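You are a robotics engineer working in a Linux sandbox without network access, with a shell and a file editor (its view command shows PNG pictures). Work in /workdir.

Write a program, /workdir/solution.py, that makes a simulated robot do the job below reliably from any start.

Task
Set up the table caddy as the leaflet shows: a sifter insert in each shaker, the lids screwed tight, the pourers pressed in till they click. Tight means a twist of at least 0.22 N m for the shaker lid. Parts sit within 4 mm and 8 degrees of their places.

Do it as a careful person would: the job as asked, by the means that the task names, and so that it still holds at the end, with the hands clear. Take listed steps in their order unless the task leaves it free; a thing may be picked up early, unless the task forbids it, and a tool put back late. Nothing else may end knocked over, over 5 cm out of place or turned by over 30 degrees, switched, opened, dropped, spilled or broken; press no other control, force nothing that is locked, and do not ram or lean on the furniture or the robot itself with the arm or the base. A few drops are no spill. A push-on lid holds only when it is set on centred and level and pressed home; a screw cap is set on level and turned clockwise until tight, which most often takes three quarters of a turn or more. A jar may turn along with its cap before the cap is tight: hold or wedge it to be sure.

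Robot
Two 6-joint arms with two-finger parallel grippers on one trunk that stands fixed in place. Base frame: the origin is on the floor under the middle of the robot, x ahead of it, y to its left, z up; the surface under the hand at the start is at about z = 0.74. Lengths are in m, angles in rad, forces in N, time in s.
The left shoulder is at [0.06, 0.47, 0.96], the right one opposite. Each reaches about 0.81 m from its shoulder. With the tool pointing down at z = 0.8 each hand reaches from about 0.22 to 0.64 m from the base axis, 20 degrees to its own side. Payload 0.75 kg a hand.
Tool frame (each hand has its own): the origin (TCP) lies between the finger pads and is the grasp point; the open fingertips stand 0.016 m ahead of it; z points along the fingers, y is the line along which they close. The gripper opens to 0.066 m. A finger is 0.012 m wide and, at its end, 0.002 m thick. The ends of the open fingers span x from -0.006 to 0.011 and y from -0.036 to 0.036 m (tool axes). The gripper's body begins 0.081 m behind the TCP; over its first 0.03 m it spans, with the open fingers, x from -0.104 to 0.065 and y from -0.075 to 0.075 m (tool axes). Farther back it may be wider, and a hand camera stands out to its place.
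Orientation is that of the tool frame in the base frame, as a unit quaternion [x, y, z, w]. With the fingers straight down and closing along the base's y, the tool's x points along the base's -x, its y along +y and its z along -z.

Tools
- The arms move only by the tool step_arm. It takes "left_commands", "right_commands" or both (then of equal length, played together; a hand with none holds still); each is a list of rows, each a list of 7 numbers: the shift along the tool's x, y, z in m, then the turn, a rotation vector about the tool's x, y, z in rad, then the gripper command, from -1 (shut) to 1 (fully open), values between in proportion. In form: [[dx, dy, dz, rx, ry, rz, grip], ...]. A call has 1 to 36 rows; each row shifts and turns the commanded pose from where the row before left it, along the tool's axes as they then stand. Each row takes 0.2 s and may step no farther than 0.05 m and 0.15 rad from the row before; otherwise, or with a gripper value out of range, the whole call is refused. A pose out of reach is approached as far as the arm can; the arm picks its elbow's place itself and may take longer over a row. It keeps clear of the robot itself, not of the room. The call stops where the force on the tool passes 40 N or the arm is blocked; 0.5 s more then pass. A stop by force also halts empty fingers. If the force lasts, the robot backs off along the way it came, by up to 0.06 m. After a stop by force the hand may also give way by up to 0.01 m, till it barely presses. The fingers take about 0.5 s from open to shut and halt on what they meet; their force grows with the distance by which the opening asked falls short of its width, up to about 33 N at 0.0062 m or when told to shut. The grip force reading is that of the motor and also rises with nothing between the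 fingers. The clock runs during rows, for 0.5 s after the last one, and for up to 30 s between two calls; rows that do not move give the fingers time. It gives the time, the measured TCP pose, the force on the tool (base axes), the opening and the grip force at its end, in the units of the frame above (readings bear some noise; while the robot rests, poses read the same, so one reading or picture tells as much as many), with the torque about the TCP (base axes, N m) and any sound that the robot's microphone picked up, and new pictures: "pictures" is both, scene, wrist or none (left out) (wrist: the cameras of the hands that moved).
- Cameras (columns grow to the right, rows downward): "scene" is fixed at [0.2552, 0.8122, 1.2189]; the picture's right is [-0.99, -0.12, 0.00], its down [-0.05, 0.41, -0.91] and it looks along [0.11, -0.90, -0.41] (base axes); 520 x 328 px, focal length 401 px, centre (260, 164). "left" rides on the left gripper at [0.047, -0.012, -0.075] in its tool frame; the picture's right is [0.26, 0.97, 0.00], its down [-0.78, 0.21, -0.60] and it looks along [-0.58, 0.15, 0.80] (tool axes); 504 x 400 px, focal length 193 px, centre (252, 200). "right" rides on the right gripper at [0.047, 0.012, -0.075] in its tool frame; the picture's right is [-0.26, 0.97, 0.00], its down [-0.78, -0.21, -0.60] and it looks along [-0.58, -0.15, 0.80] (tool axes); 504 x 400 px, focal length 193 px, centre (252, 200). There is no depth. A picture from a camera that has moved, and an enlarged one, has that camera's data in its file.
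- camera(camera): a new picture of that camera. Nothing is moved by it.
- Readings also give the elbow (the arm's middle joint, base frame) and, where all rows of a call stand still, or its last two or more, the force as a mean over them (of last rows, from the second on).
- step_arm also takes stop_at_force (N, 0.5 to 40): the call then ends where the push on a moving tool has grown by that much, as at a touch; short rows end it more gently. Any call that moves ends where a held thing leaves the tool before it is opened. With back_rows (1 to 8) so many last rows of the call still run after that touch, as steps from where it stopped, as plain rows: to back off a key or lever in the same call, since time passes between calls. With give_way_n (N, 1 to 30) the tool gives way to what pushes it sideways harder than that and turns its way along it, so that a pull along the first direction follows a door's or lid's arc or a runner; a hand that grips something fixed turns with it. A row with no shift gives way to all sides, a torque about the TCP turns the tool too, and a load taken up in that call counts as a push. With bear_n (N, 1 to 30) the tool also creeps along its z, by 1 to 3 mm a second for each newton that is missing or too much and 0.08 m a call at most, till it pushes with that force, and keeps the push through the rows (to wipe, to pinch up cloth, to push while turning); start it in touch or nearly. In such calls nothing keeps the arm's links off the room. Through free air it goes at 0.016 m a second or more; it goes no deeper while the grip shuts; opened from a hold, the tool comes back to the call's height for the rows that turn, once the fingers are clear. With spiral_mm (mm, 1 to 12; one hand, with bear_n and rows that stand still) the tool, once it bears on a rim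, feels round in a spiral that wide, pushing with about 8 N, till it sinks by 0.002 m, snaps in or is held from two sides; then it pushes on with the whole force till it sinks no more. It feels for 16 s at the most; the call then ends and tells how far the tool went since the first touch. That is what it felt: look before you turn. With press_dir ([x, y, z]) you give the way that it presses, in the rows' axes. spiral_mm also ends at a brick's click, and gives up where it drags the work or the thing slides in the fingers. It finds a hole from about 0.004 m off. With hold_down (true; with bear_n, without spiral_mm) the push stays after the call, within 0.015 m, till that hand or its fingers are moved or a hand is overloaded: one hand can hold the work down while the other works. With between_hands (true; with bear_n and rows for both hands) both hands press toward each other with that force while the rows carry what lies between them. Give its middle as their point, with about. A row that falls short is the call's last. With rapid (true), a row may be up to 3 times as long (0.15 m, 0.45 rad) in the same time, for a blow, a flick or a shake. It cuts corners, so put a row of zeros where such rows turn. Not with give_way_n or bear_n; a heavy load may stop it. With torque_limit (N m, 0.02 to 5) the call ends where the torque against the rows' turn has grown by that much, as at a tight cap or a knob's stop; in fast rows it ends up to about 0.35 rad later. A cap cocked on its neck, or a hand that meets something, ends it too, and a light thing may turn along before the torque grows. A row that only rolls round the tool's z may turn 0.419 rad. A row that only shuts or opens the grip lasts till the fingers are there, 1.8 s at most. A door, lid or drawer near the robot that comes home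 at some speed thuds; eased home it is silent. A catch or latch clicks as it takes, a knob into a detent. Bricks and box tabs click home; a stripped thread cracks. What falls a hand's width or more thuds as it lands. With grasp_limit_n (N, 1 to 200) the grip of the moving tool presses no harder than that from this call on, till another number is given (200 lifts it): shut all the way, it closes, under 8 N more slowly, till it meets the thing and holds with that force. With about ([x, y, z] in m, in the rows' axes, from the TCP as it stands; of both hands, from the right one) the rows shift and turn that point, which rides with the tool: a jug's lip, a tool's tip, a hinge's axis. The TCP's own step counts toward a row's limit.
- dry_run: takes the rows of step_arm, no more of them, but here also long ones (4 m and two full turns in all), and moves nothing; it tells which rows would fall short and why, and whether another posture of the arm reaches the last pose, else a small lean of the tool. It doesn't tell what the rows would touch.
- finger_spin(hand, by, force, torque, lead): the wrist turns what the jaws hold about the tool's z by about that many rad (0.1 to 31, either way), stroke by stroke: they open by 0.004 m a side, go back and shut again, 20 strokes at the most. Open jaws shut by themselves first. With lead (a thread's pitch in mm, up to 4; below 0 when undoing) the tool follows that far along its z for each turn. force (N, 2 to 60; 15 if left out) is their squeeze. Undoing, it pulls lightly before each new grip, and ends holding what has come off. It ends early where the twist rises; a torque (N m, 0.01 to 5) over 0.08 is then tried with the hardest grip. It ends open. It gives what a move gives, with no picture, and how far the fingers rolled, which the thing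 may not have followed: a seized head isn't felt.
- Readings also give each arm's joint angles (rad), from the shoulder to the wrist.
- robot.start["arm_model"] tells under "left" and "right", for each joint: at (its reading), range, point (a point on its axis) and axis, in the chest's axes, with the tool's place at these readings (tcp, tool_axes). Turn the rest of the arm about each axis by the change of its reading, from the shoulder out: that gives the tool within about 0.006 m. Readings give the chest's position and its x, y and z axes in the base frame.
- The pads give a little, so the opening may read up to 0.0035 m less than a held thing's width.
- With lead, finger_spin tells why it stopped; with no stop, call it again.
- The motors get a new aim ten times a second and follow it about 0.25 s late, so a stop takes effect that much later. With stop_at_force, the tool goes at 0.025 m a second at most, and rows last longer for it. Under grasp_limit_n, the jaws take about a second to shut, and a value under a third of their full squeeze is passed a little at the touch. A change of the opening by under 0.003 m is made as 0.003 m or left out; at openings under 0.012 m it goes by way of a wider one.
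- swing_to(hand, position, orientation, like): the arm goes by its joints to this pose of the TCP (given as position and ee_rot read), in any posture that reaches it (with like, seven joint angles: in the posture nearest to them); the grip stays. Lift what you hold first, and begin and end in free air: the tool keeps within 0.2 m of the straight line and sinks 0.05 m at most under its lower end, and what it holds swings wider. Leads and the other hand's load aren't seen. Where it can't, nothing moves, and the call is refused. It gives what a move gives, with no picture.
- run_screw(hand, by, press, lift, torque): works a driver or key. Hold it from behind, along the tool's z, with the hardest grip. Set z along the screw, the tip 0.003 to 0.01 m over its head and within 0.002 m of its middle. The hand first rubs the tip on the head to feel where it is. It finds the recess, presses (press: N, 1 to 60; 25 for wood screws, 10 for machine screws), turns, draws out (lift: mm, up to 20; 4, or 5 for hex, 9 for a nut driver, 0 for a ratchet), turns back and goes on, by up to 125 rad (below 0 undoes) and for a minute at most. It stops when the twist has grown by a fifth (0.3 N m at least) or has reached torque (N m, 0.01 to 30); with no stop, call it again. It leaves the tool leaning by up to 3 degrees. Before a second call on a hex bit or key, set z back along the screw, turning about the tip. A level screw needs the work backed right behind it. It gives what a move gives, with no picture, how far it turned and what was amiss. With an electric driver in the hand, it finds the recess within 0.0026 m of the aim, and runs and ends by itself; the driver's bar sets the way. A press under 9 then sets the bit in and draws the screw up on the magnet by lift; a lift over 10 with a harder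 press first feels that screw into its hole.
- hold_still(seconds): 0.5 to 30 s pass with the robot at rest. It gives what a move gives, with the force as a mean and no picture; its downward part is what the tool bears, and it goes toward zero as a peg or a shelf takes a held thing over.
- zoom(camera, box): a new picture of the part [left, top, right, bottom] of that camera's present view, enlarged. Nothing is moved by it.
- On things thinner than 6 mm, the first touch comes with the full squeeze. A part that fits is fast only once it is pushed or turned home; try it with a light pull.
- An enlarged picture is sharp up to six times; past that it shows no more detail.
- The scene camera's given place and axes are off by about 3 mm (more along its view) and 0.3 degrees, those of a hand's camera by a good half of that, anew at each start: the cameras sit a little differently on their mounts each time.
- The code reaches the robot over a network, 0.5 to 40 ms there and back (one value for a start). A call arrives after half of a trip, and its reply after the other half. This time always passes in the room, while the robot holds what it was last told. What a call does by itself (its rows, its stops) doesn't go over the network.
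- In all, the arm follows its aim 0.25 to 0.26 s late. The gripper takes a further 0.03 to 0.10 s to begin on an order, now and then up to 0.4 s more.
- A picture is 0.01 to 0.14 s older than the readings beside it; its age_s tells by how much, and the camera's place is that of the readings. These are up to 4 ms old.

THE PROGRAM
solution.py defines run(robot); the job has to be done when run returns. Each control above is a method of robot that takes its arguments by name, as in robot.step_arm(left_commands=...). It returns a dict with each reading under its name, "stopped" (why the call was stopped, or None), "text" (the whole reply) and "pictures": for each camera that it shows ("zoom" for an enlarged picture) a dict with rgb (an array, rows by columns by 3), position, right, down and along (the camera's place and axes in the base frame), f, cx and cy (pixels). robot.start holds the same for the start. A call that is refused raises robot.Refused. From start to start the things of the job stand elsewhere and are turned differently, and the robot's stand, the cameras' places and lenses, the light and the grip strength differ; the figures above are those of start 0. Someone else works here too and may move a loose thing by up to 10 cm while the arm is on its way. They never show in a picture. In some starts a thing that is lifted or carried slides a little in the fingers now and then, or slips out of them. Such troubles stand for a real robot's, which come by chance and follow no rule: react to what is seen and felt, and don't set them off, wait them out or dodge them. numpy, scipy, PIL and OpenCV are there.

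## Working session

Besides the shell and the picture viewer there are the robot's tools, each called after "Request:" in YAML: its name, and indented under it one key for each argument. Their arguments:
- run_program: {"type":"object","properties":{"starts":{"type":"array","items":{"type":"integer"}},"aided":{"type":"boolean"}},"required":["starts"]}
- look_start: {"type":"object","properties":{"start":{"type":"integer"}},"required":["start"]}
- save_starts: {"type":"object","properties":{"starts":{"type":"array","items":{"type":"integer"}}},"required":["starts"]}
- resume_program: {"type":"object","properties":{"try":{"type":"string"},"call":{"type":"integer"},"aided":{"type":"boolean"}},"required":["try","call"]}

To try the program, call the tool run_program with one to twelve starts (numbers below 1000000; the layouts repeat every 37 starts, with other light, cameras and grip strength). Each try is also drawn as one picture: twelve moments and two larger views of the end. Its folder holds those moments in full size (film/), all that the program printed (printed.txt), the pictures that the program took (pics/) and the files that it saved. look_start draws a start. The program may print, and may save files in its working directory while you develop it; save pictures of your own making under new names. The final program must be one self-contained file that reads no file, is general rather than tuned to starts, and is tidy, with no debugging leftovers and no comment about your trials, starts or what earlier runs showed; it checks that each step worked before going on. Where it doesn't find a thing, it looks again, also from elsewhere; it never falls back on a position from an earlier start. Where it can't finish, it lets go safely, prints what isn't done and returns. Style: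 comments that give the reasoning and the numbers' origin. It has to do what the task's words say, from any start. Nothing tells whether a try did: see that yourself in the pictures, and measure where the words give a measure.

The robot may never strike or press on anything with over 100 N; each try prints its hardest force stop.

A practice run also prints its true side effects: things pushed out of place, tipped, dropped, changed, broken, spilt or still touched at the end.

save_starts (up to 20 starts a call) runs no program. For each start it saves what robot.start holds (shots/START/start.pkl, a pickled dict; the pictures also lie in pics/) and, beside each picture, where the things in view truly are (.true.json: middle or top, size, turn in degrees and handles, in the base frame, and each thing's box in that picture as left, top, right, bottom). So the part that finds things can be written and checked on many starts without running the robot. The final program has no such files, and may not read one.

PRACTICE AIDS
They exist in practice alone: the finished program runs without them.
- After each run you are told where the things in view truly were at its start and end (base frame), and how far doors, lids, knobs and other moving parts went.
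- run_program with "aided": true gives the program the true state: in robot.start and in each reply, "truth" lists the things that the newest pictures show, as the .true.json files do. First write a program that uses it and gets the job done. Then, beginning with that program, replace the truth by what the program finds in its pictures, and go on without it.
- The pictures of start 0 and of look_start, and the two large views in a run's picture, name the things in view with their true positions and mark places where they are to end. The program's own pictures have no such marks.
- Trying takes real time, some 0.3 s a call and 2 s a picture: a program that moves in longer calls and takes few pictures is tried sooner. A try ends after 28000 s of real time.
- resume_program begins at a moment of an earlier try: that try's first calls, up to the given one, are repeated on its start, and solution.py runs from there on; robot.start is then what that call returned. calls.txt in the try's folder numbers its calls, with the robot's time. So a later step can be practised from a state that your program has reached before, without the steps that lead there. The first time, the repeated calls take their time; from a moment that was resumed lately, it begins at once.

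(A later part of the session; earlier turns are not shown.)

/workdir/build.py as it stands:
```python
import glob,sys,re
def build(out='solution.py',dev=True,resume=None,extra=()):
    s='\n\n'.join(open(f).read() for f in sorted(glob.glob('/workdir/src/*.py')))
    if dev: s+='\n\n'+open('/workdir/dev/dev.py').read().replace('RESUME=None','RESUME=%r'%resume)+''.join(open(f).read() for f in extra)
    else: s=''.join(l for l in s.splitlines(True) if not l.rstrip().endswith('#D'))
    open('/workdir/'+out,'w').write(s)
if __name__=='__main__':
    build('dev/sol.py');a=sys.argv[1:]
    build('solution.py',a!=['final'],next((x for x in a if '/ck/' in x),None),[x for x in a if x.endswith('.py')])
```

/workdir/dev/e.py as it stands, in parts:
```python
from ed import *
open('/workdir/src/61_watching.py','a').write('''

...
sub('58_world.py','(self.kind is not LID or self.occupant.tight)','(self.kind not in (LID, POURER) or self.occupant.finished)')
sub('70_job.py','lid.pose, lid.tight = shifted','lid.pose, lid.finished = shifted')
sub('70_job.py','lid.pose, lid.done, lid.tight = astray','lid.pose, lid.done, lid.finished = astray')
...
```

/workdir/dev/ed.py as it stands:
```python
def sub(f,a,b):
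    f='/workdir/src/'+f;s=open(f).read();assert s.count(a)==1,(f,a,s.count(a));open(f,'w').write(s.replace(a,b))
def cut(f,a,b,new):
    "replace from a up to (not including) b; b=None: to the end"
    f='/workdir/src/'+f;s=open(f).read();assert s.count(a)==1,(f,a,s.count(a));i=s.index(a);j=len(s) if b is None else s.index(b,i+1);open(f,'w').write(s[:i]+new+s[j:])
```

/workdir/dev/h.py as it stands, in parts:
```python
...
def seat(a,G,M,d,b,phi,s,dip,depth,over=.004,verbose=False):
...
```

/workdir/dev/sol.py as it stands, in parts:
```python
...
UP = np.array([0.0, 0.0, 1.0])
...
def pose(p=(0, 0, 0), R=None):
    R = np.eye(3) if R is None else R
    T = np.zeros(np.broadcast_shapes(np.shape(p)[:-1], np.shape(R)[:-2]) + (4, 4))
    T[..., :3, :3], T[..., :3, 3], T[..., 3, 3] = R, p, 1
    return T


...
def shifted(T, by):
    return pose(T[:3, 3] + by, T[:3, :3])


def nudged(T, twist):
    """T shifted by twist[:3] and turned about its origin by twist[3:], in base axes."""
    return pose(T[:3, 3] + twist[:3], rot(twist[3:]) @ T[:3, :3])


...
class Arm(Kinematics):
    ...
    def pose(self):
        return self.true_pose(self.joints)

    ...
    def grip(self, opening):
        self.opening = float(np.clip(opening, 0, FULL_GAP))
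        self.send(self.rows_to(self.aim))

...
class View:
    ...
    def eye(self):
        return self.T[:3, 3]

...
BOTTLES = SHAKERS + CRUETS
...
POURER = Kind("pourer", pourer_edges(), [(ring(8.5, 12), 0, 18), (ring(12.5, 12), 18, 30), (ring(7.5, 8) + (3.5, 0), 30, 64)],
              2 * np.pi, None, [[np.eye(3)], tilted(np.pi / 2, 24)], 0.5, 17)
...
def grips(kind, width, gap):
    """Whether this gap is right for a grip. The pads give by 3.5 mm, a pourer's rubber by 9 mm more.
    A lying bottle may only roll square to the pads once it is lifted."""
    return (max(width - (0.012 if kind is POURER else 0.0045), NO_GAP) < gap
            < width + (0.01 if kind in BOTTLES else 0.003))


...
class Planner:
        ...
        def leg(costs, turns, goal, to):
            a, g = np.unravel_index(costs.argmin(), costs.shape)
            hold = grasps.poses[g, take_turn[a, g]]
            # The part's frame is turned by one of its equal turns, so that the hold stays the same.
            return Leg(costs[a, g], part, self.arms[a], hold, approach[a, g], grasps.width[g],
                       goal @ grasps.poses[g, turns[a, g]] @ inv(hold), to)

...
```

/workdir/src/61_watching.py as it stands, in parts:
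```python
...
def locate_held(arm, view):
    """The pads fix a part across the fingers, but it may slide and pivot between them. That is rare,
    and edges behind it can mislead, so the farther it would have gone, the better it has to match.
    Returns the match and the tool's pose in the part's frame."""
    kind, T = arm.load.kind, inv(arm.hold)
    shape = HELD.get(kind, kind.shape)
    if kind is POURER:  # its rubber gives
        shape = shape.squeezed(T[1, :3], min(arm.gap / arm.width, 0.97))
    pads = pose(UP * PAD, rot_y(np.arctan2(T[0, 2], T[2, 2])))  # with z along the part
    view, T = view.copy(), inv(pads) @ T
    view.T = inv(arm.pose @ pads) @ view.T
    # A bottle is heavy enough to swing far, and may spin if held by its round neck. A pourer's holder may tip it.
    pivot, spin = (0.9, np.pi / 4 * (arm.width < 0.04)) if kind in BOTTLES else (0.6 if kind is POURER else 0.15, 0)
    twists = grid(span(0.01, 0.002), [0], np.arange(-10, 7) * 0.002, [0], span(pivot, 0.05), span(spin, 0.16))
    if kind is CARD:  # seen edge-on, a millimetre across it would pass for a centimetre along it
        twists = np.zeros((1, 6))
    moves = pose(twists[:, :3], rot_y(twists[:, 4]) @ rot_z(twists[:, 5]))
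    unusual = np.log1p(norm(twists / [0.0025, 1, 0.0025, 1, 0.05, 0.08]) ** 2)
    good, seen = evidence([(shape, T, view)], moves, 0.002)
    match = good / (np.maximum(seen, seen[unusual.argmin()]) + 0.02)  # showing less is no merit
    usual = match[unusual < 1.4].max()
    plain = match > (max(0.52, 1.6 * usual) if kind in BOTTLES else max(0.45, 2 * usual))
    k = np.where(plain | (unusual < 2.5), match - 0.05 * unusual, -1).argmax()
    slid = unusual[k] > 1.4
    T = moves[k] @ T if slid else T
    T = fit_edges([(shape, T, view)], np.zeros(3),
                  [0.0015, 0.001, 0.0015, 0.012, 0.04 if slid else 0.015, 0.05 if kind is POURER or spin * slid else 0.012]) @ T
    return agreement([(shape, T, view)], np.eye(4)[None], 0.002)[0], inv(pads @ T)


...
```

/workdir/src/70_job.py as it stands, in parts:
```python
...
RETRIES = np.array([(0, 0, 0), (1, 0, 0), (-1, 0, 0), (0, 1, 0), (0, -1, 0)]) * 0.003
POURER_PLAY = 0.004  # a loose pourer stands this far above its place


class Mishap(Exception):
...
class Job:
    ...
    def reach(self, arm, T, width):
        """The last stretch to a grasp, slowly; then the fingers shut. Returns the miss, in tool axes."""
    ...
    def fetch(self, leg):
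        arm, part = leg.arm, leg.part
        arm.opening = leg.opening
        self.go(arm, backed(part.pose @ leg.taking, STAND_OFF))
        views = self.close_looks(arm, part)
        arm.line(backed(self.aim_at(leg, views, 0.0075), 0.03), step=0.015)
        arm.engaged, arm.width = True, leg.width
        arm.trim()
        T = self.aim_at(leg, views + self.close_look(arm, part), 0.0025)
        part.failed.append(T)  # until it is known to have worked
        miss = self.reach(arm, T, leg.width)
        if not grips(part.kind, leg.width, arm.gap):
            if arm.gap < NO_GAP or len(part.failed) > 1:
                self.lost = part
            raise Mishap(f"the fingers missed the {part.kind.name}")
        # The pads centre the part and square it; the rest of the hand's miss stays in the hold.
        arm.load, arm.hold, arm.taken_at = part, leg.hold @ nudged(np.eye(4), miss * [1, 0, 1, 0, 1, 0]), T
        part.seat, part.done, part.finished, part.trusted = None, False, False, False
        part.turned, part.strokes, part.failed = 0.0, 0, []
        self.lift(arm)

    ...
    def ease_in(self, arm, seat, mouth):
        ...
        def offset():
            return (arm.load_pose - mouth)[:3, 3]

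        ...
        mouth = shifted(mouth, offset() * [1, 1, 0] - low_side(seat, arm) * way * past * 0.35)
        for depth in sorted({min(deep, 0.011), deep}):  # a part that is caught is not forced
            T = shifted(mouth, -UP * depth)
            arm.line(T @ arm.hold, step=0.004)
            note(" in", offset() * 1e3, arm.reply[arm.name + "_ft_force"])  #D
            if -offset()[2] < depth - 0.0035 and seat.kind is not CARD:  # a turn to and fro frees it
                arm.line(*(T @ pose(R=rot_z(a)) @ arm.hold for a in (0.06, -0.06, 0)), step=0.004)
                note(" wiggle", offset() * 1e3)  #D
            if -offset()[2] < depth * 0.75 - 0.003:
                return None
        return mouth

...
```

```bash
cd /workdir && cat src/58_world.py | sed -n 1,170p
```

```text
# ---------------------------------------------------------------- what stands where
TRAY_Z, TRAY_SIZE = 0.758, np.array([0.13, 0.195])
POCKET_DEPTH = 0.020
HOLDERS = {CARD: grid([-0.04, 0.04], [-0.011, 0.011], [0.012]), POURER: level(ring(0.012, 8), 0.018)}  # on the tray
MAP_CORNER, MAP_STEP, MAP_SHAPE = np.array([0.0, -0.9]), 0.003, (360, 600)
MARGINS = (0.002, 0.005, 0.010, 0.020)  # room kept to the side, from the least to the wanted


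def past_edge(T, size, points):
    """How far points lie outside a level oblong; below zero within it."""
    return (abs(apply(inv(T), points)[..., :2]) - size / 2).max(-1)


class Part:
    """A part of the job. `seat` is the place that it sits in; it is `done` once it stays there."""

    def __init__(self, kind, T):
        self.kind, self.pose, self.seat, self.done = kind, T, None, False
        # A lid is then turned till it is tight, and a pourer till it points the right way.
        self.turned, self.strokes, self.finished = 0.0, 0, False
        self.failed = []  # tool poses at which taking it has gone wrong
        self.trusted = False  # whether a search has shown it where a close look did not

    @property
    def middle(self):
        return apply(self.pose, self.kind.middle)

    @property
    def shape(self):
        return self.kind.seated if self.seat else self.kind.shapes(self.pose)[0]

    @property
    def solids(self):
        return [apply(self.pose, s) for s in self.kind.solids]


class Seat:
    """A place that takes a part: a pocket of the caddy, or the top of what sits in the seat `below`."""

    def __init__(self, world, kind, below=None):
        self.world, self.kind, self.below = world, kind, below
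        self.failed = []  # tool poses at which a part did not go in
        # How far the part's foot goes down past the mouth. A lid comes onto the insert's flange.
        self.depth = {INSERT: 0.0074, LID: 0.0106, POURER: 0.0178}.get(kind, POCKET_DEPTH)
        if below is None:
            self.name, self.local = kind.name, pose([*PLACES[kind.name][:2], 0])
        else:
            self.name, self.local = below.name, shifted(below.local, UP * (below.kind.height - below.depth))

    @property
    def mouth(self):
        """The part's pose as its foot is about to go in."""
        return self.world.caddy @ self.local

    @property
    def pose(self):
        return shifted(self.mouth, -UP * self.depth)

    @property
    def occupant(self):
        return next((p for p in self.world.parts if p.seat is self), None)

    @property
    def under(self):
        return [] if self.below is None else [self.below.occupant] + self.below.under

    @property
    def filled(self):
        return self.occupant is not None and self.occupant.done

    @property
    def finished(self):
        return self.filled and (self.kind not in (LID, POURER) or self.occupant.finished)


class Heights:
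    """How high the things reach over each spot of the table, widened by each of the MARGINS."""

    def __init__(self, solids, sill):
        self.sill = sill
        heights = np.zeros(MAP_SHAPE, np.float32)
        for corners in sorted(solids, key=lambda s: s[:, 2].max()):
            cells = np.round(((corners[:, :2] - MAP_CORNER) / MAP_STEP - 0.5) * 16).astype(np.int32)
            cv2.fillConvexPoly(heights, cv2.convexHull(cells[:, ::-1].copy()), float(corners[:, 2].max()), shift=4)
        self.plain = heights.ravel()
        self.wide = []
        for margin in MARGINS:  # filling has already added half a cell
            n = int(margin / MAP_STEP)
            disc = norm(grid(span(n, 1), span(n, 1))) <= n + 0.3
            self.wide.append(cv2.dilate(heights, disc.reshape(2 * n + 1, -1).astype(np.uint8)).ravel())

    @staticmethod
    def cells(x, y):
        i = np.clip((x - MAP_CORNER[0]) / MAP_STEP, 0, MAP_SHAPE[0] - 1).astype(np.int32)
        j = np.clip((y - MAP_CORNER[1]) / MAP_STEP, 0, MAP_SHAPE[1] - 1).astype(np.int32)
        return i * MAP_SHAPE[1] + j

    def room(self, poses, points, spare=0.0):
        """How many of the MARGINS a body keeps at each pose; `spare` is its room beneath."""
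        points = np.float32(np.c_[points, np.ones(len(points))].T)
        kept = np.zeros(len(poses), int)
        for k in range(0, len(poses), 1000):
            x, y, z = (np.float32(poses[k:k + 1000, axis]) @ points for axis in range(3))
            z[(y < self.sill) & (abs(z - 1.017) < 0.035)] = 0  # the window's sill juts out of the wall
            cells, z = self.cells(x, y), z - np.float32(spare)
            kept[k:k + 1000] = sum((wide.take(cells) < z).all(1) for wide in self.wide)
        return kept


class World:
    """Poses of the board's top, the caddy, the tray and the leaflet; and the parts."""

    def __init__(self, board, caddy):
        self.board, self.caddy = board, caddy
        self.tray = self.leaflet = None
        self.first_caddy = caddy
        self.holders, self.parts = [], []  # holders: (kind, the pose of a part that stands in it)
        self.doubts = []  # blocks in which a lost part may stand
        shakers, cruets = ([Seat(self, kind) for kind in kinds] for kinds in (SHAKERS, CRUETS))
        inserts = [Seat(self, INSERT, seat) for seat in shakers]
        # The leaflet's steps, in its order.
        self.steps = [shakers, inserts, [Seat(self, LID, seat) for seat in inserts], [Seat(self, POT)],
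                      [Seat(self, CARD)], cruets, [Seat(self, POURER, seat) for seat in cruets]]

    def move_caddy(self, T):
        """It stays level on the board, and takes its parts along."""
        T = flat_pose(*T[:2, 3], heading(T[:, 0]), CADDY_Z)
        for part in self.parts:
            if self.on_caddy(part.pose):
                part.pose = T @ inv(self.caddy) @ part.pose
        self.caddy = T

    def on_caddy(self, T):
        return past_edge(self.caddy, CADDY_SIZE, T[:3, 3]) < -0.003

    def of(self, *kinds):
        return [p for p in self.parts if p.kind in kinds]

    @property
    def lacking(self):
        return [kind for kind, count in WANTED.items() if len(self.of(kind)) < count]

    def is_free(self, name):
        return not any(p.seat and p.seat.name == name for p in self.parts)

    def caddy_solid(self, top=0.0):
        return apply(self.caddy, grid([-0.145, 0.145], [-0.08, 0.08], [BOARD_Z - CADDY_Z, top]))

    def pockets(self):
        """Which cells of a map of heights lie in the caddy's pockets."""
        return Heights([apply(self.caddy, level(rectangle(*place, 0.005)[0][:, :2], 0)) for place in PLACES.values()], 0).plain > 0

    def furniture(self):
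        """The room's measures are counted from the board's middle, as pictures of it give them."""
        solids = [apply(self.board, s) for s in (
            grid([-0.21, 1], [-1, 1], [TABLE_Z - BOARD_Z]),
            grid([-0.16, 0.16], [-0.44, 0.44], [0]),
            grid([-1, 1], [-1, -0.6], [2]),  # the wall
            grid([0.05, 0.35], [0.54, 0.85], [0.06]))]  # the towel
        solids.append(grid([0, 0.13], [-0.3, 0.3], [2]))  # the robot's own trunk
        if self.tray is not None:
            solids.append(apply(self.tray, grid(*np.outer(TRAY_SIZE / 2, [-1, 1]), [0])))
        if self.leaflet is not None:  # as steps, and as a block over its stand
            solids += [apply(self.leaflet, grid([x - 0.005, 0.22], [-0.212, 0.212], [1.73 * x + 0.003]))
                       for x in np.arange(1, 31) / 200]
        return solids + [apply(T, HOLDERS[kind]) for kind, T in self.holders] + self.doubts

    def heights(self, *without, caddy_top=0.0):
        return Heights(self.furniture() + [self.caddy_solid(caddy_top)]
                       + [s for p in self.parts if p not in without for s in p.solids], self.board[1, 3] - 0.545)
```

```bash
cd /workdir/dev && grep -E "z0.79|z0.789" /tmp/t91.txt | sed 's/\[ */[/' | awk '{for(i=1;i<=NF;i++) if($i=="gap"){g=$(i+1)}; for(i=1;i<=NF;i++) if($i=="at"){x=$(i+1);z=$(i+3)}; sub(/\[/,"",x); print $5, g, x, z, $1"_"$2}' | sort -k1,1n -k2,2n | awk '{printf "%s ", $1":"$2"("$3","$4")"; if(NR%6==0) print ""}'; echo; sed -n 1,80p ../src/64_planning.py
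```

```text
-0.60:0.0154(-0.2,-0.6) -0.60:0.0154(0.2,-0.4) -0.60:0.0154(0.3,-0.6) -0.60:0.0154(0.4,-0.8) -0.60:0.0162(0.6,-0.8) -0.60:0.0163(-0.3,-0.4) 
-0.45:0.0154(0.1,-0.3) -0.00:0.0159(0.1,0.3) 0.15:0.0156(-0.2,-0.0) 0.15:0.0157(-0.3,0.6) 0.30:0.0154(-0.5,-0.7) 0.30:0.0154(0.1,-0.5) 
0.30:0.0154(0.7,-0.8) 0.30:0.0155(-0.0,-0.7) 0.30:0.0155(-0.0,0.4) 0.30:0.0155(-0.2,-0.1) 0.30:0.0155(-1.0,-1.2) 0.30:0.0155(0.4,-1.3) 
0.30:0.0156(-0.2,-0.0) 0.30:0.0156(0.1,-0.2) 0.30:0.0156(0.1,-0.4) 0.30:0.0156(0.1,0.1) 0.30:0.0156(0.3,0.3) 0.30:0.0157(-0.6,-0.2) 
0.30:0.0157(1.1,0.1) 0.30:0.0158(-0.1,-1.4) 0.30:0.0158(-0.8,-0.0) 0.30:0.0158(0.4,0.5) 0.30:0.0158(0.8,0.5) 0.30:0.0159(-0.1,-0.3) 
0.30:0.016(-0.8,-1.5) 0.30:0.016(-1.0,-1.0) 0.30:0.0162(0.2,-0.7) 0.30:0.0163(-1.1,-0.6) 0.30:0.0163(-2.4,-1.2) 0.30:0.0163(0.3,-0.7) 
0.30:0.0186(0.5,0.5) 0.30:0.0189(-0.0,0.1) 0.30:0.0199(-0.7,-0.3) 0.30:0.0224(-0.1,0.8) 0.45:0.0154(-0.5,-0.3) 0.45:0.0154(-0.8,-0.3) 
0.45:0.0154(0.1,-1.2) 0.45:0.0154(0.2,-1.3) 0.45:0.0154(0.2,0.0) 0.45:0.0154(0.6,-1.1) 0.45:0.0154(1.0,-0.3) 0.45:0.0155(-0.2,-1.0) 
0.45:0.0155(-0.6,-0.8) 0.45:0.0156(0.2,-0.1) 0.45:0.0156(0.6,0.8) 0.45:0.0157(0.2,-0.0) 0.45:0.0157(0.2,-0.9) 0.45:0.0157(0.4,0.1) 
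0.45:0.0157(1.0,-1.1) 0.45:0.0157(1.6,1.2) 0.45:0.0158(-1.8,-1.0) 0.45:0.0158(0.2,-1.5) 0.45:0.0159(-0.1,-0.5) 0.45:0.016(-0.4,0.0) 
0.45:0.0162(-0.5,-0.7) 0.45:0.0166(-0.1,-0.1) 0.45:0.0192(-0.8,-0.0) 0.45:0.0205(-0.4,-0.1) 0.45:0.0218(1.2,-0.8) 0.45:0.0221(0.6,0.1) 
0.45:0.0223(-0.5,0.3) 0.60:0.0154(-0.4,0.0) 0.60:0.0154(-0.8,-1.2) 0.60:0.0154(-1.2,-0.7) 0.60:0.0154(0.4,-1.0) 0.60:0.0155(-0.5,-0.8) 
0.60:0.0155(-0.9,-0.9) 0.60:0.0155(-1.3,-0.8) 0.60:0.0157(-0.2,-1.4) 0.60:0.0157(-0.8,-1.0) 0.60:0.0157(0.0,-1.1) 0.60:0.0157(0.1,-0.3) 
0.60:0.0158(-1.0,-0.9) 0.60:0.0158(1.2,0.2) 0.60:0.0158(1.3,0.6) 0.60:0.016(-0.8,-0.6) 0.60:0.0166(-0.5,-0.6) 0.60:0.0178(-1.1,-0.6) 
0.60:0.019(0.2,-0.8) 0.60:0.0197(0.1,-0.1) 0.60:0.0202(0.5,-1.2) 0.60:0.0205(0.2,-1.7) 0.60:0.0208(0.6,-1.1) 0.60:0.0219(-0.5,-0.7) 
0.60:0.0221(-1.3,-0.5) 0.60:0.0221(0.1,-0.6) 0.60:0.0221(0.2,-0.1) 0.60:0.0221(0.2,-0.3) 0.60:0.0222(-0.7,-0.2) 0.60:0.0223(-0.2,0.4) 
0.60:0.0223(0.0,-0.9) 0.60:0.0224(0.6,0.1) 0.60:0.0224(0.7,0.8) 0.60:0.0225(-0.8,-0.8) 0.75:0.0224(0.5,-1.0) 
# ---------------------------------------------------------------- planning
REGRASP = 3.0  # the cost of setting a part down on its way, to take it again
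# How the open hand may come to a part: how far out of square, how much wider than usual, and the cost.
# Only a lying bottle is taken out of square, by two sides; it rolls as the pads close.
APPROACHES = np.array([(0, 0, 0), (0, -0.007, 3), (0.35, 0.01, 2), (-0.35, 0.01, 2)])
LID_OPENING = 0.056  # the lid is 0.046 wide


def free_spots(heights, radius, count):
    """Places on the board with nothing within a radius: roomy ones, and spread all over it."""
    clear = (abs(heights.plain - BOARD_Z) < 0.001).reshape(MAP_SHAPE)
    room = cv2.distanceTransform(clear.astype(np.uint8), cv2.DIST_L2, 5) * MAP_STEP
    places = level(MAP_CORNER + (np.argwhere(room > radius) + 0.5) * MAP_STEP, BOARD_Z)
    room, apart, spots = room[room > radius], np.full(len(places), 0.1), []
    while len(spots) < count and apart.max(initial=0) > 0.03:
        spots.append(places[(apart * np.minimum(room, 0.07) * (apart > 0.03)).argmax()])
        apart = np.minimum(apart, norm(places - spots[-1]))
    return np.array(spots).reshape(-1, 3)


def put_downs(world, heights, kind, stance=None):
    """Poses in which a part can wait, upright unless a stance is given. Small parts can also wait on
    the caddy, which often takes up all the room that both hands reach."""
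    pockets = [world.caddy @ pose([*PLACES[k.name][:2], -POCKET_DEPTH]) for k in CRUETS if world.is_free(k.name)]
    upright, more = stance is None, []
    if kind is CARD and upright:  # from corner to corner of a pocket, leaning on its rim
        poses = [T @ pose(R=R @ rot_z(np.pi / 4) @ rot_x(0.19)) for T in pockets for R in turned(2 * np.pi, 4)]
        return np.reshape(poses, (-1, 4, 4))
    if kind is POT and upright:
        more = pockets
    if kind in (LID, INSERT) and upright:  # where the walls between the pockets meet the back wall
        more = [world.caddy @ pose([x, 0.06, 0]) for x in (-0.07, 0, 0.07)]
    stance = turned(kind.period, 1 + 3 * (kind in BOTTLES) + 5 * (kind is POURER)) if upright else stance
    spots = free_spots(heights, norm(kind.hull[:, :2]).max() + 0.005, 40 if len(stance) == 1 else 20)
    poses = np.vstack([resting(kind, R, spots) for R in stance])
    poses = poses[[past_edge(world.board, BOARD_SIZE, apply(T, kind.hull)).max() < -0.006 for T in poses]]
    more = np.reshape(more, (-1, 4, 4))
    return np.vstack([poses[heights.room(poses, kind.body, -0.002) > 1],
                      more[heights.room(more, kind.body, -POCKET_DEPTH - 0.002) > 1]])


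def shunned(tools, failed):
    """The cost of coming with the hand turned much as it was when something went wrong."""
    return sum(3 * np.exp(-norm(tools[..., :3, :3] - T[:3, :3]).sum(-1)) for T in failed)


class Leg:
    """One carry: this arm takes the part by a grasp and brings it to a seat, or to a pose on the board."""

    def __init__(self, cost, part, arm, hold, approach, width, goal, seat):
        self.cost, self.part, self.arm, self.hold, self.width = cost, part, arm, hold, width
        self.goal, self.seat = goal, seat
        self.taking = pose(R=rot_z(approach[0])) @ hold  # the tool in the part's frame before the pads square it
        self.opening = opening_for(width + approach[1])


class Planner:
    """Finds the cheapest way for a part to a seat, with up to two stops on the way."""

    def __init__(self, world, arms):
        self.world, self.arms, self.known = world, arms, {}

    def remember(self, key, compute):
            self.known[key] = compute()

    def taking(self, part):
        """For each arm and grasp: its cost, and the turn and the approach that have this cost."""
        def compute():
            heights, grasps = self.world.heights(part, *(part.seat.under if part.seat else [])), GRASPS[part.kind]
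            cost = []
            for roll, wider, extra in APPROACHES[:4 if part.kind in BOTTLES and abs(part.pose[2, 2]) < 0.6 else 2]:
                T = part.pose @ pose(R=rot_z(roll))
                some, tools = grasp_efforts(self.arms, heights, part.kind, T[None], wider=wider)[0], T @ grasps.poses
                some[:, (grasps.width != 0.045) & (roll != 0)] = np.inf
                lever = norm((backed(tools, -PAD)[..., :3, 3] - apply(T, 0.85 * part.kind.middle))[..., :2])
                extra += 8 * (lever > 0.036)  # a bottle that lies would pivot about its neck
                cost.append(some + extra + shunned(tools, part.failed))
            cost = np.array(cost)
```

```bash
cd /workdir/dev && cat > e1.py <<'EOF'
from ed import *
sub('61_watching.py','''    # A bottle is heavy enough to swing far, and may spin if held by its round neck. A pourer's holder may tip it.
    pivot, spin = (0.9, np.pi / 4 * (arm.width < 0.04)) if kind in BOTTLES else (0.6 if kind is POURER else 0.15, 0)
''','''    # A bottle is heavy enough to swing far, and may spin if held by its round neck.
    pivot, spin = (0.9, np.pi / 4 * (arm.width < 0.04)) if kind in BOTTLES else (0.15, 0)
''')
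sub('70_job.py','''        miss = self.reach(arm, T, leg.width)
        if not grips(part.kind, leg.width, arm.gap):
''','''        # A fingertip's corner that gets below a pourer's collar also pinches its holder, and would lift the
        # tray. That is the likelier the more the hand leans; it shows in the gap, as steel does not squash.
        housed = part.kind is POURER and not part.seat and part.pose[2, 2] > 0.99
        rise = UP * 0.004 * max(-T[2, 0], 0) * housed
        miss = self.reach(arm, shifted(T, rise), leg.width)
        for _ in range(2 * housed):
            if arm.gap > SQUASHED:
                arm.grip(leg.opening)
                rise += UP * 0.0015
                miss = self.reach(arm, shifted(T, rise), leg.width)
        if not grips(part.kind, leg.width, arm.gap):
''')
sub('70_job.py','''        arm.load, arm.hold, arm.taken_at = part, leg.hold @ nudged(np.eye(4), miss * [1, 0, 1, 0, 1, 0]), T
''','''        arm.load, arm.taken_at = part, shifted(T, rise)
        arm.hold = shifted(leg.hold, rise) @ nudged(np.eye(4), miss * [1, 0, 1, 0, 1, 0])
''')
sub('70_job.py','''POURER_PLAY = 0.004  # a loose pourer stands this far above its place
''','''POURER_PLAY = 0.004  # a loose pourer stands this far above its place
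SQUASHED = 0.018  # shut on a pourer's collar alone, the gap reads 0.0155 to 0.017
''')
sub('70_job.py','''            if -offset()[2] < depth * 0.75 - 0.003:
                return None
''','''            # A pourer has to be nearly down: it jumps out if it is pressed while cocked.
            if -offset()[2] < depth * (0.9 if seat.kind is POURER else 0.75) - 0.003:
                return None
''')
EOF
python3 e1.py && cd .. && python3 build.py 049_start176/ck/1262 && grep -n "LEG pourer" runs/049_start176/log.txt runs/049_start181/log.txt | cut -c1-200
```

```text
runs/049_start176/log.txt:529:1262 1584 LEG pourer right 2.313 0.0242 0.024 0.6 [0.424 -0.469 0.790] olive oil [0.556 -0.014 0.866]
runs/049_start176/log.txt:553:1298 1624 LEG pourer right 0.3938 0.0242 0.024 0.6 [0.556 -0.014 0.902] olive oil [0.556 -0.014 0.866]
runs/049_start176/log.txt:576:1359 1704 LEG pourer right 2.564 0.0242 0.024 0.6 [0.425 -0.399 0.789] olive oil [0.556 -0.014 0.866]
runs/049_start176/log.txt:632:1619 1947 LEG pourer right 2.73 0.0242 0.024 0.6 [0.425 -0.329 0.790] olive oil [0.556 -0.014 0.866]
runs/049_start176/log.txt:707:1937 2303 LEG pourer right 15.43 0.0242 0.024 1.35 [0.483 -0.278 0.770] None [0.612 -0.367 0.767]
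runs/049_start181/log.txt:481:1150 1404 LEG pourer right 4.965 0.0242 0.024 0.45 [0.473 -0.301 0.789] None [0.421 0.065 0.754]
runs/049_start181/log.txt:495:1177 1434 LEG pourer left 0.78 0.0242 0.024 0.6 [0.426 0.064 0.786] olive oil [0.574 0.079 0.866]
runs/049_start181/log.txt:535:1256 1539 LEG pourer right 3.677 0.0242 0.024 0.75 [0.473 -0.230 0.789] chilli oil [0.570 0.009 0.866]
runs/049_start181/log.txt:564:1305 1602 LEG pourer right 1.871 0.0242 0.024 0.6 [0.472 -0.371 0.790] vinegar [0.566 -0.060 0.866]
runs/049_start181/log.txt:587:1341 1640 LEG pourer right 0.28 0.0242 0.024 0.6 [0.566 -0.060 0.902] vinegar [0.566 -0.060 0.866]
runs/049_start181/log.txt:595:1352 1649 LEG pourer right 2.126 0.0242 0.024 0.6 [0.564 -0.058 0.903] vinegar [0.566 -0.060 0.866]
runs/049_start181/log.txt:617:1387 1682 LEG pourer right 0.28 0.0242 0.024 0.6 [0.567 -0.060 0.902] vinegar [0.567 -0.060 0.866]
```

Request:
resume_program:
  try: "049_start176"
  call: 1262

```text
start 176: the program ran to its end; ended at 1767 s after 163 calls; force stops 0; side effects: none; picture: runs/050_start176/film.png
truly, at the start (base frame, m): wooden caddy block middle [0.525, -0.12, 0.768], turned -90.0 degrees; chilli flakes shaker middle [0.595, 0.207, 0.793], turned -90.0 degrees; sifter insert middle [0.514, 0.191, 0.76], turned 176.0 degrees; oregano shaker middle [0.522, 0.065, 0.793], turned 13.0 degrees; sifter insert middle [0.455, 0.108, 0.76], turned -153.0 degrees; hard cheese shaker middle [0.592, 0.294, 0.793], turned -55.0 degrees; sifter insert middle [0.515, 0.275, 0.76], turned -90.0 degrees; salt shaker middle [0.595, 0.139, 0.793], turned -90.0 degrees; sifter insert middle [0.408, 0.282, 0.76], turned 27.0 degrees; olive oil cruet middle [0.574, -0.389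, 0.815], turned 84.0 degrees; chilli oil cruet middle [0.756, -0.356, 0.762], turned -46.0 degrees; vinegar cruet middle [0.556, -0.659, 0.762], turned 144.0 degrees; toothpick pot middle [0.701, -0.503, 0.755], turned -94.0 degrees; table card middle [0.503, -0.45, 0.808], turned -90.0 degrees; shaker lid middle [0.377, 0.106, 0.764], turned 57.0 degrees; shaker lid middle [0.364, -0.144, 0.764], turned 58.0 degrees
truly, at the end (base frame, m): wooden caddy block middle [0.525, -0.12, 0.768], turned -90.0 degrees; chilli flakes shaker middle [0.483, -0.015, 0.801], turned -92.0 degrees; sifter insert middle [0.483, -0.014, 0.839], turned 97.0 degrees; oregano shaker middle [0.483, -0.085, 0.801], turned -2.0 degrees; sifter insert middle [0.483, -0.085, 0.839], turned 156.0 degrees; hard cheese shaker middle [0.483, -0.155, 0.801], turned -2.0 degrees; salt shaker middle [0.482, -0.225, 0.801], turned 90.0 degrees; sifter insert middle [0.483, -0.155, 0.839], turned -60.0 degrees; olive oil cruet middle [0.554, -0.015, 0.823], turned 90.0 degrees; chilli oil cruet middle [0.555, -0.085, 0.823], turned 2.0 degrees; vinegar cruet middle [0.554, -0.155, 0.823], turned 0.0 degrees; toothpick pot middle [0.545, -0.225, 0.793], turned 115.0 degrees; table card middle [0.591, -0.226, 0.812], turned -90.0 degrees; shaker lid middle [0.483, -0.085, 0.839], turned 75.0 degrees; shaker lid middle [0.483, -0.015, 0.839], turned 0.0 degrees; shaker lid middle [0.483, -0.155, 0.839], turned -26.0 degrees
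The caddy is set up.
t 1767 cpu 5 0 troubles
```

```bash
cd /workdir && grep -E "LEG|grip|held|in |POINT|press|TROUBLE" runs/050_start176/log.txt | cut -c1-170; python3 build.py 049_start181/ck/1305
```

```text
1262 0 LEG pourer right 2.313 0.0242 0.024 0.6 [0.424 -0.469 0.790] olive oil [0.556 -0.014 0.866]
1273 1597 grip 0.0164 0.0242 [2.2 0.1 0.4 -0.0 -0.4 0.1]
1279 1605 held 0.5211 [0.0 -0.4 0.3 -0.9 -0.1 -0.3] 0.0233
1286 1611  in [0.7 0.3 -7.7] [19.2, 15.1, -1.1]
1287 1612  in [-0.3 -0.7 -12.9] [0.9, 1.1, 4.4]
1288 1613  press 4 [0.9 -0.2 0.8 0.4 -0.3 0.1] None
1289 1613  press 10 [1.2 -0.4 0.6 0.3 -0.2 -0.1] None
1290 1614  press 16 [1.1 -0.4 -0.4 0.2 -0.3 0.1] snap
1291 1615  press 22 [1.4 -0.3 -0.5 0.3 -0.4 0.0] None
1307 1636 POINT olive oil 0.7464 -2.228 right
1307 1636 LEG pourer right 1.83 0.0242 0.024 0.6 [0.425 -0.399 0.789] chilli oil [0.556 -0.084 0.866]
1318 1647 grip 0.0164 0.0242 [3.8 0.8 1.1 -0.1 -0.4 0.2]
1324 1655 held 0.5761 [0.0 0.1 -1.7 -0.2 -0.1 0.0] 0.0233
1331 1660  in [-0.5 0.2 -12.3] [-4.6, -2.0, 2.0]
1332 1661  in [-1.0 0.6 -14.8] [0.3, 0.7, 3.7]
1333 1662  press 4 [0.7 0.7 2.4 0.5 -0.1 0.2] None
1334 1662  press 10 [0.3 0.8 2.0 0.5 -0.1 0.3] None
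1335 1663  press 16 [0.1 0.6 1.0 0.4 -0.1 0.2] snap
1336 1664  press 22 [0.1 0.6 0.6 0.2 -0.1 0.2] None
1352 1683 POINT chilli oil 0.7416 3.61 right
1360 1694 grip 0.0235 0.0242 [1.2 1.0 -0.0 0.0 -0.3 0.0]
1377 1714 POINT chilli oil 0.7253 0.5605 right
1377 1714 LEG pourer right 1.575 0.0242 0.024 0.3 [0.425 -0.329 0.790] vinegar [0.556 -0.154 0.866]
1388 1728 grip 0.0164 0.0242 [1.3 1.8 0.8 0.4 -0.4 0.4]
1394 1734 held 0.5756 [1.0 -0.2 -1.1 -0.4 0.2 -0.9] 0.0233
1401 1740  in [-1.2 0.6 -11.1] [0.5, 0.5, 4.2]
1402 1741  in [-1.6 -0.0 -13.9] [2.9, 1.3, 4.5]
1403 1742  press 4 [-1.5 1.0 -0.7 -0.0 -0.2 0.7] None
1404 1742  press 10 [-1.4 1.0 -0.9 0.1 -0.1 0.5] None
1405 1743  press 16 [-1.4 0.9 -1.7 0.0 -0.2 0.5] snap
1406 1744  press 22 [-1.4 0.8 -1.9 -0.2 -0.1 0.5] None
1423 1762 POINT vinegar 0.6974 0.4975 right
```

Request:
resume_program:
  try: "049_start181"
  call: 1305

```text
start 181: the program ran to its end; ended at 1709 s after 86 calls; force stops 0; side effects: none; picture: runs/051_start181/film.png
truly, at the start (base frame, m): wooden caddy block middle [0.575, -0.02, 0.768], turned -90.0 degrees; chilli flakes shaker middle [0.645, 0.307, 0.793], turned -90.0 degrees; sifter insert middle [0.565, 0.307, 0.76], turned -90.0 degrees; oregano shaker middle [0.645, 0.171, 0.793], turned -90.0 degrees; sifter insert middle [0.525, 0.161, 0.76], turned 22.0 degrees; hard cheese shaker middle [0.668, 0.375, 0.793], turned 93.0 degrees; sifter insert middle [0.565, 0.375, 0.76], turned -90.0 degrees; salt shaker middle [0.645, 0.239, 0.793], turned -90.0 degrees; sifter insert middle [0.392, 0.25, 0.76], turned -61.0 degrees; olive oil cruet middle [0.441, -0.431, 0.815], turned 89.0 degrees; chilli oil cruet middle [0.393, -0.292, 0.815], turned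 92.0 degrees; vinegar cruet middle [0.634, -0.36, 0.815], turned 125.0 degrees; toothpick pot middle [0.411, -0.363, 0.785], turned 79.0 degrees; table card middle [0.553, -0.35, 0.808], turned -90.0 degrees; shaker lid middle [0.409, 0.352, 0.764], turned 54.0 degrees; shaker lid middle [0.374, -0.129, 0.759], turned -130.0 degrees
truly, at the end (base frame, m): wooden caddy block middle [0.54, -0.024, 0.768], turned -93.0 degrees; chilli flakes shaker middle [0.504, 0.083, 0.801], turned -94.0 degrees; sifter insert middle [0.496, -0.057, 0.839], turned 163.0 degrees; oregano shaker middle [0.5, 0.014, 0.801], turned -96.0 degrees; sifter insert middle [0.504, 0.083, 0.839], turned 48.0 degrees; hard cheese shaker middle [0.497, -0.056, 0.801], turned -5.0 degrees; salt shaker middle [0.493, -0.126, 0.801], turned -95.0 degrees; sifter insert middle [0.493, -0.126, 0.839], turned -143.0 degrees; olive oil cruet middle [0.576, 0.08, 0.823], turned 89.0 degrees; chilli oil cruet middle [0.572, 0.009, 0.823], turned -3.0 degrees; vinegar cruet middle [0.568, -0.06, 0.823], turned 176.0 degrees; table card middle [0.599, -0.133, 0.812], turned -92.0 degrees; shaker lid middle [0.493, -0.126, 0.839], turned 35.0 degrees; shaker lid middle [0.497, -0.056, 0.839], turned 99.0 degrees; shaker lid middle [0.504, 0.083, 0.839], turned 75.0 degrees; shaker lid middle [0.5, 0.014, 0.839], turned -147.0 degrees
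The caddy is set up.
t 1709 cpu 3 0 troubles
```

```bash
cd /workdir && python3 build.py
```

```text
(no output)
```

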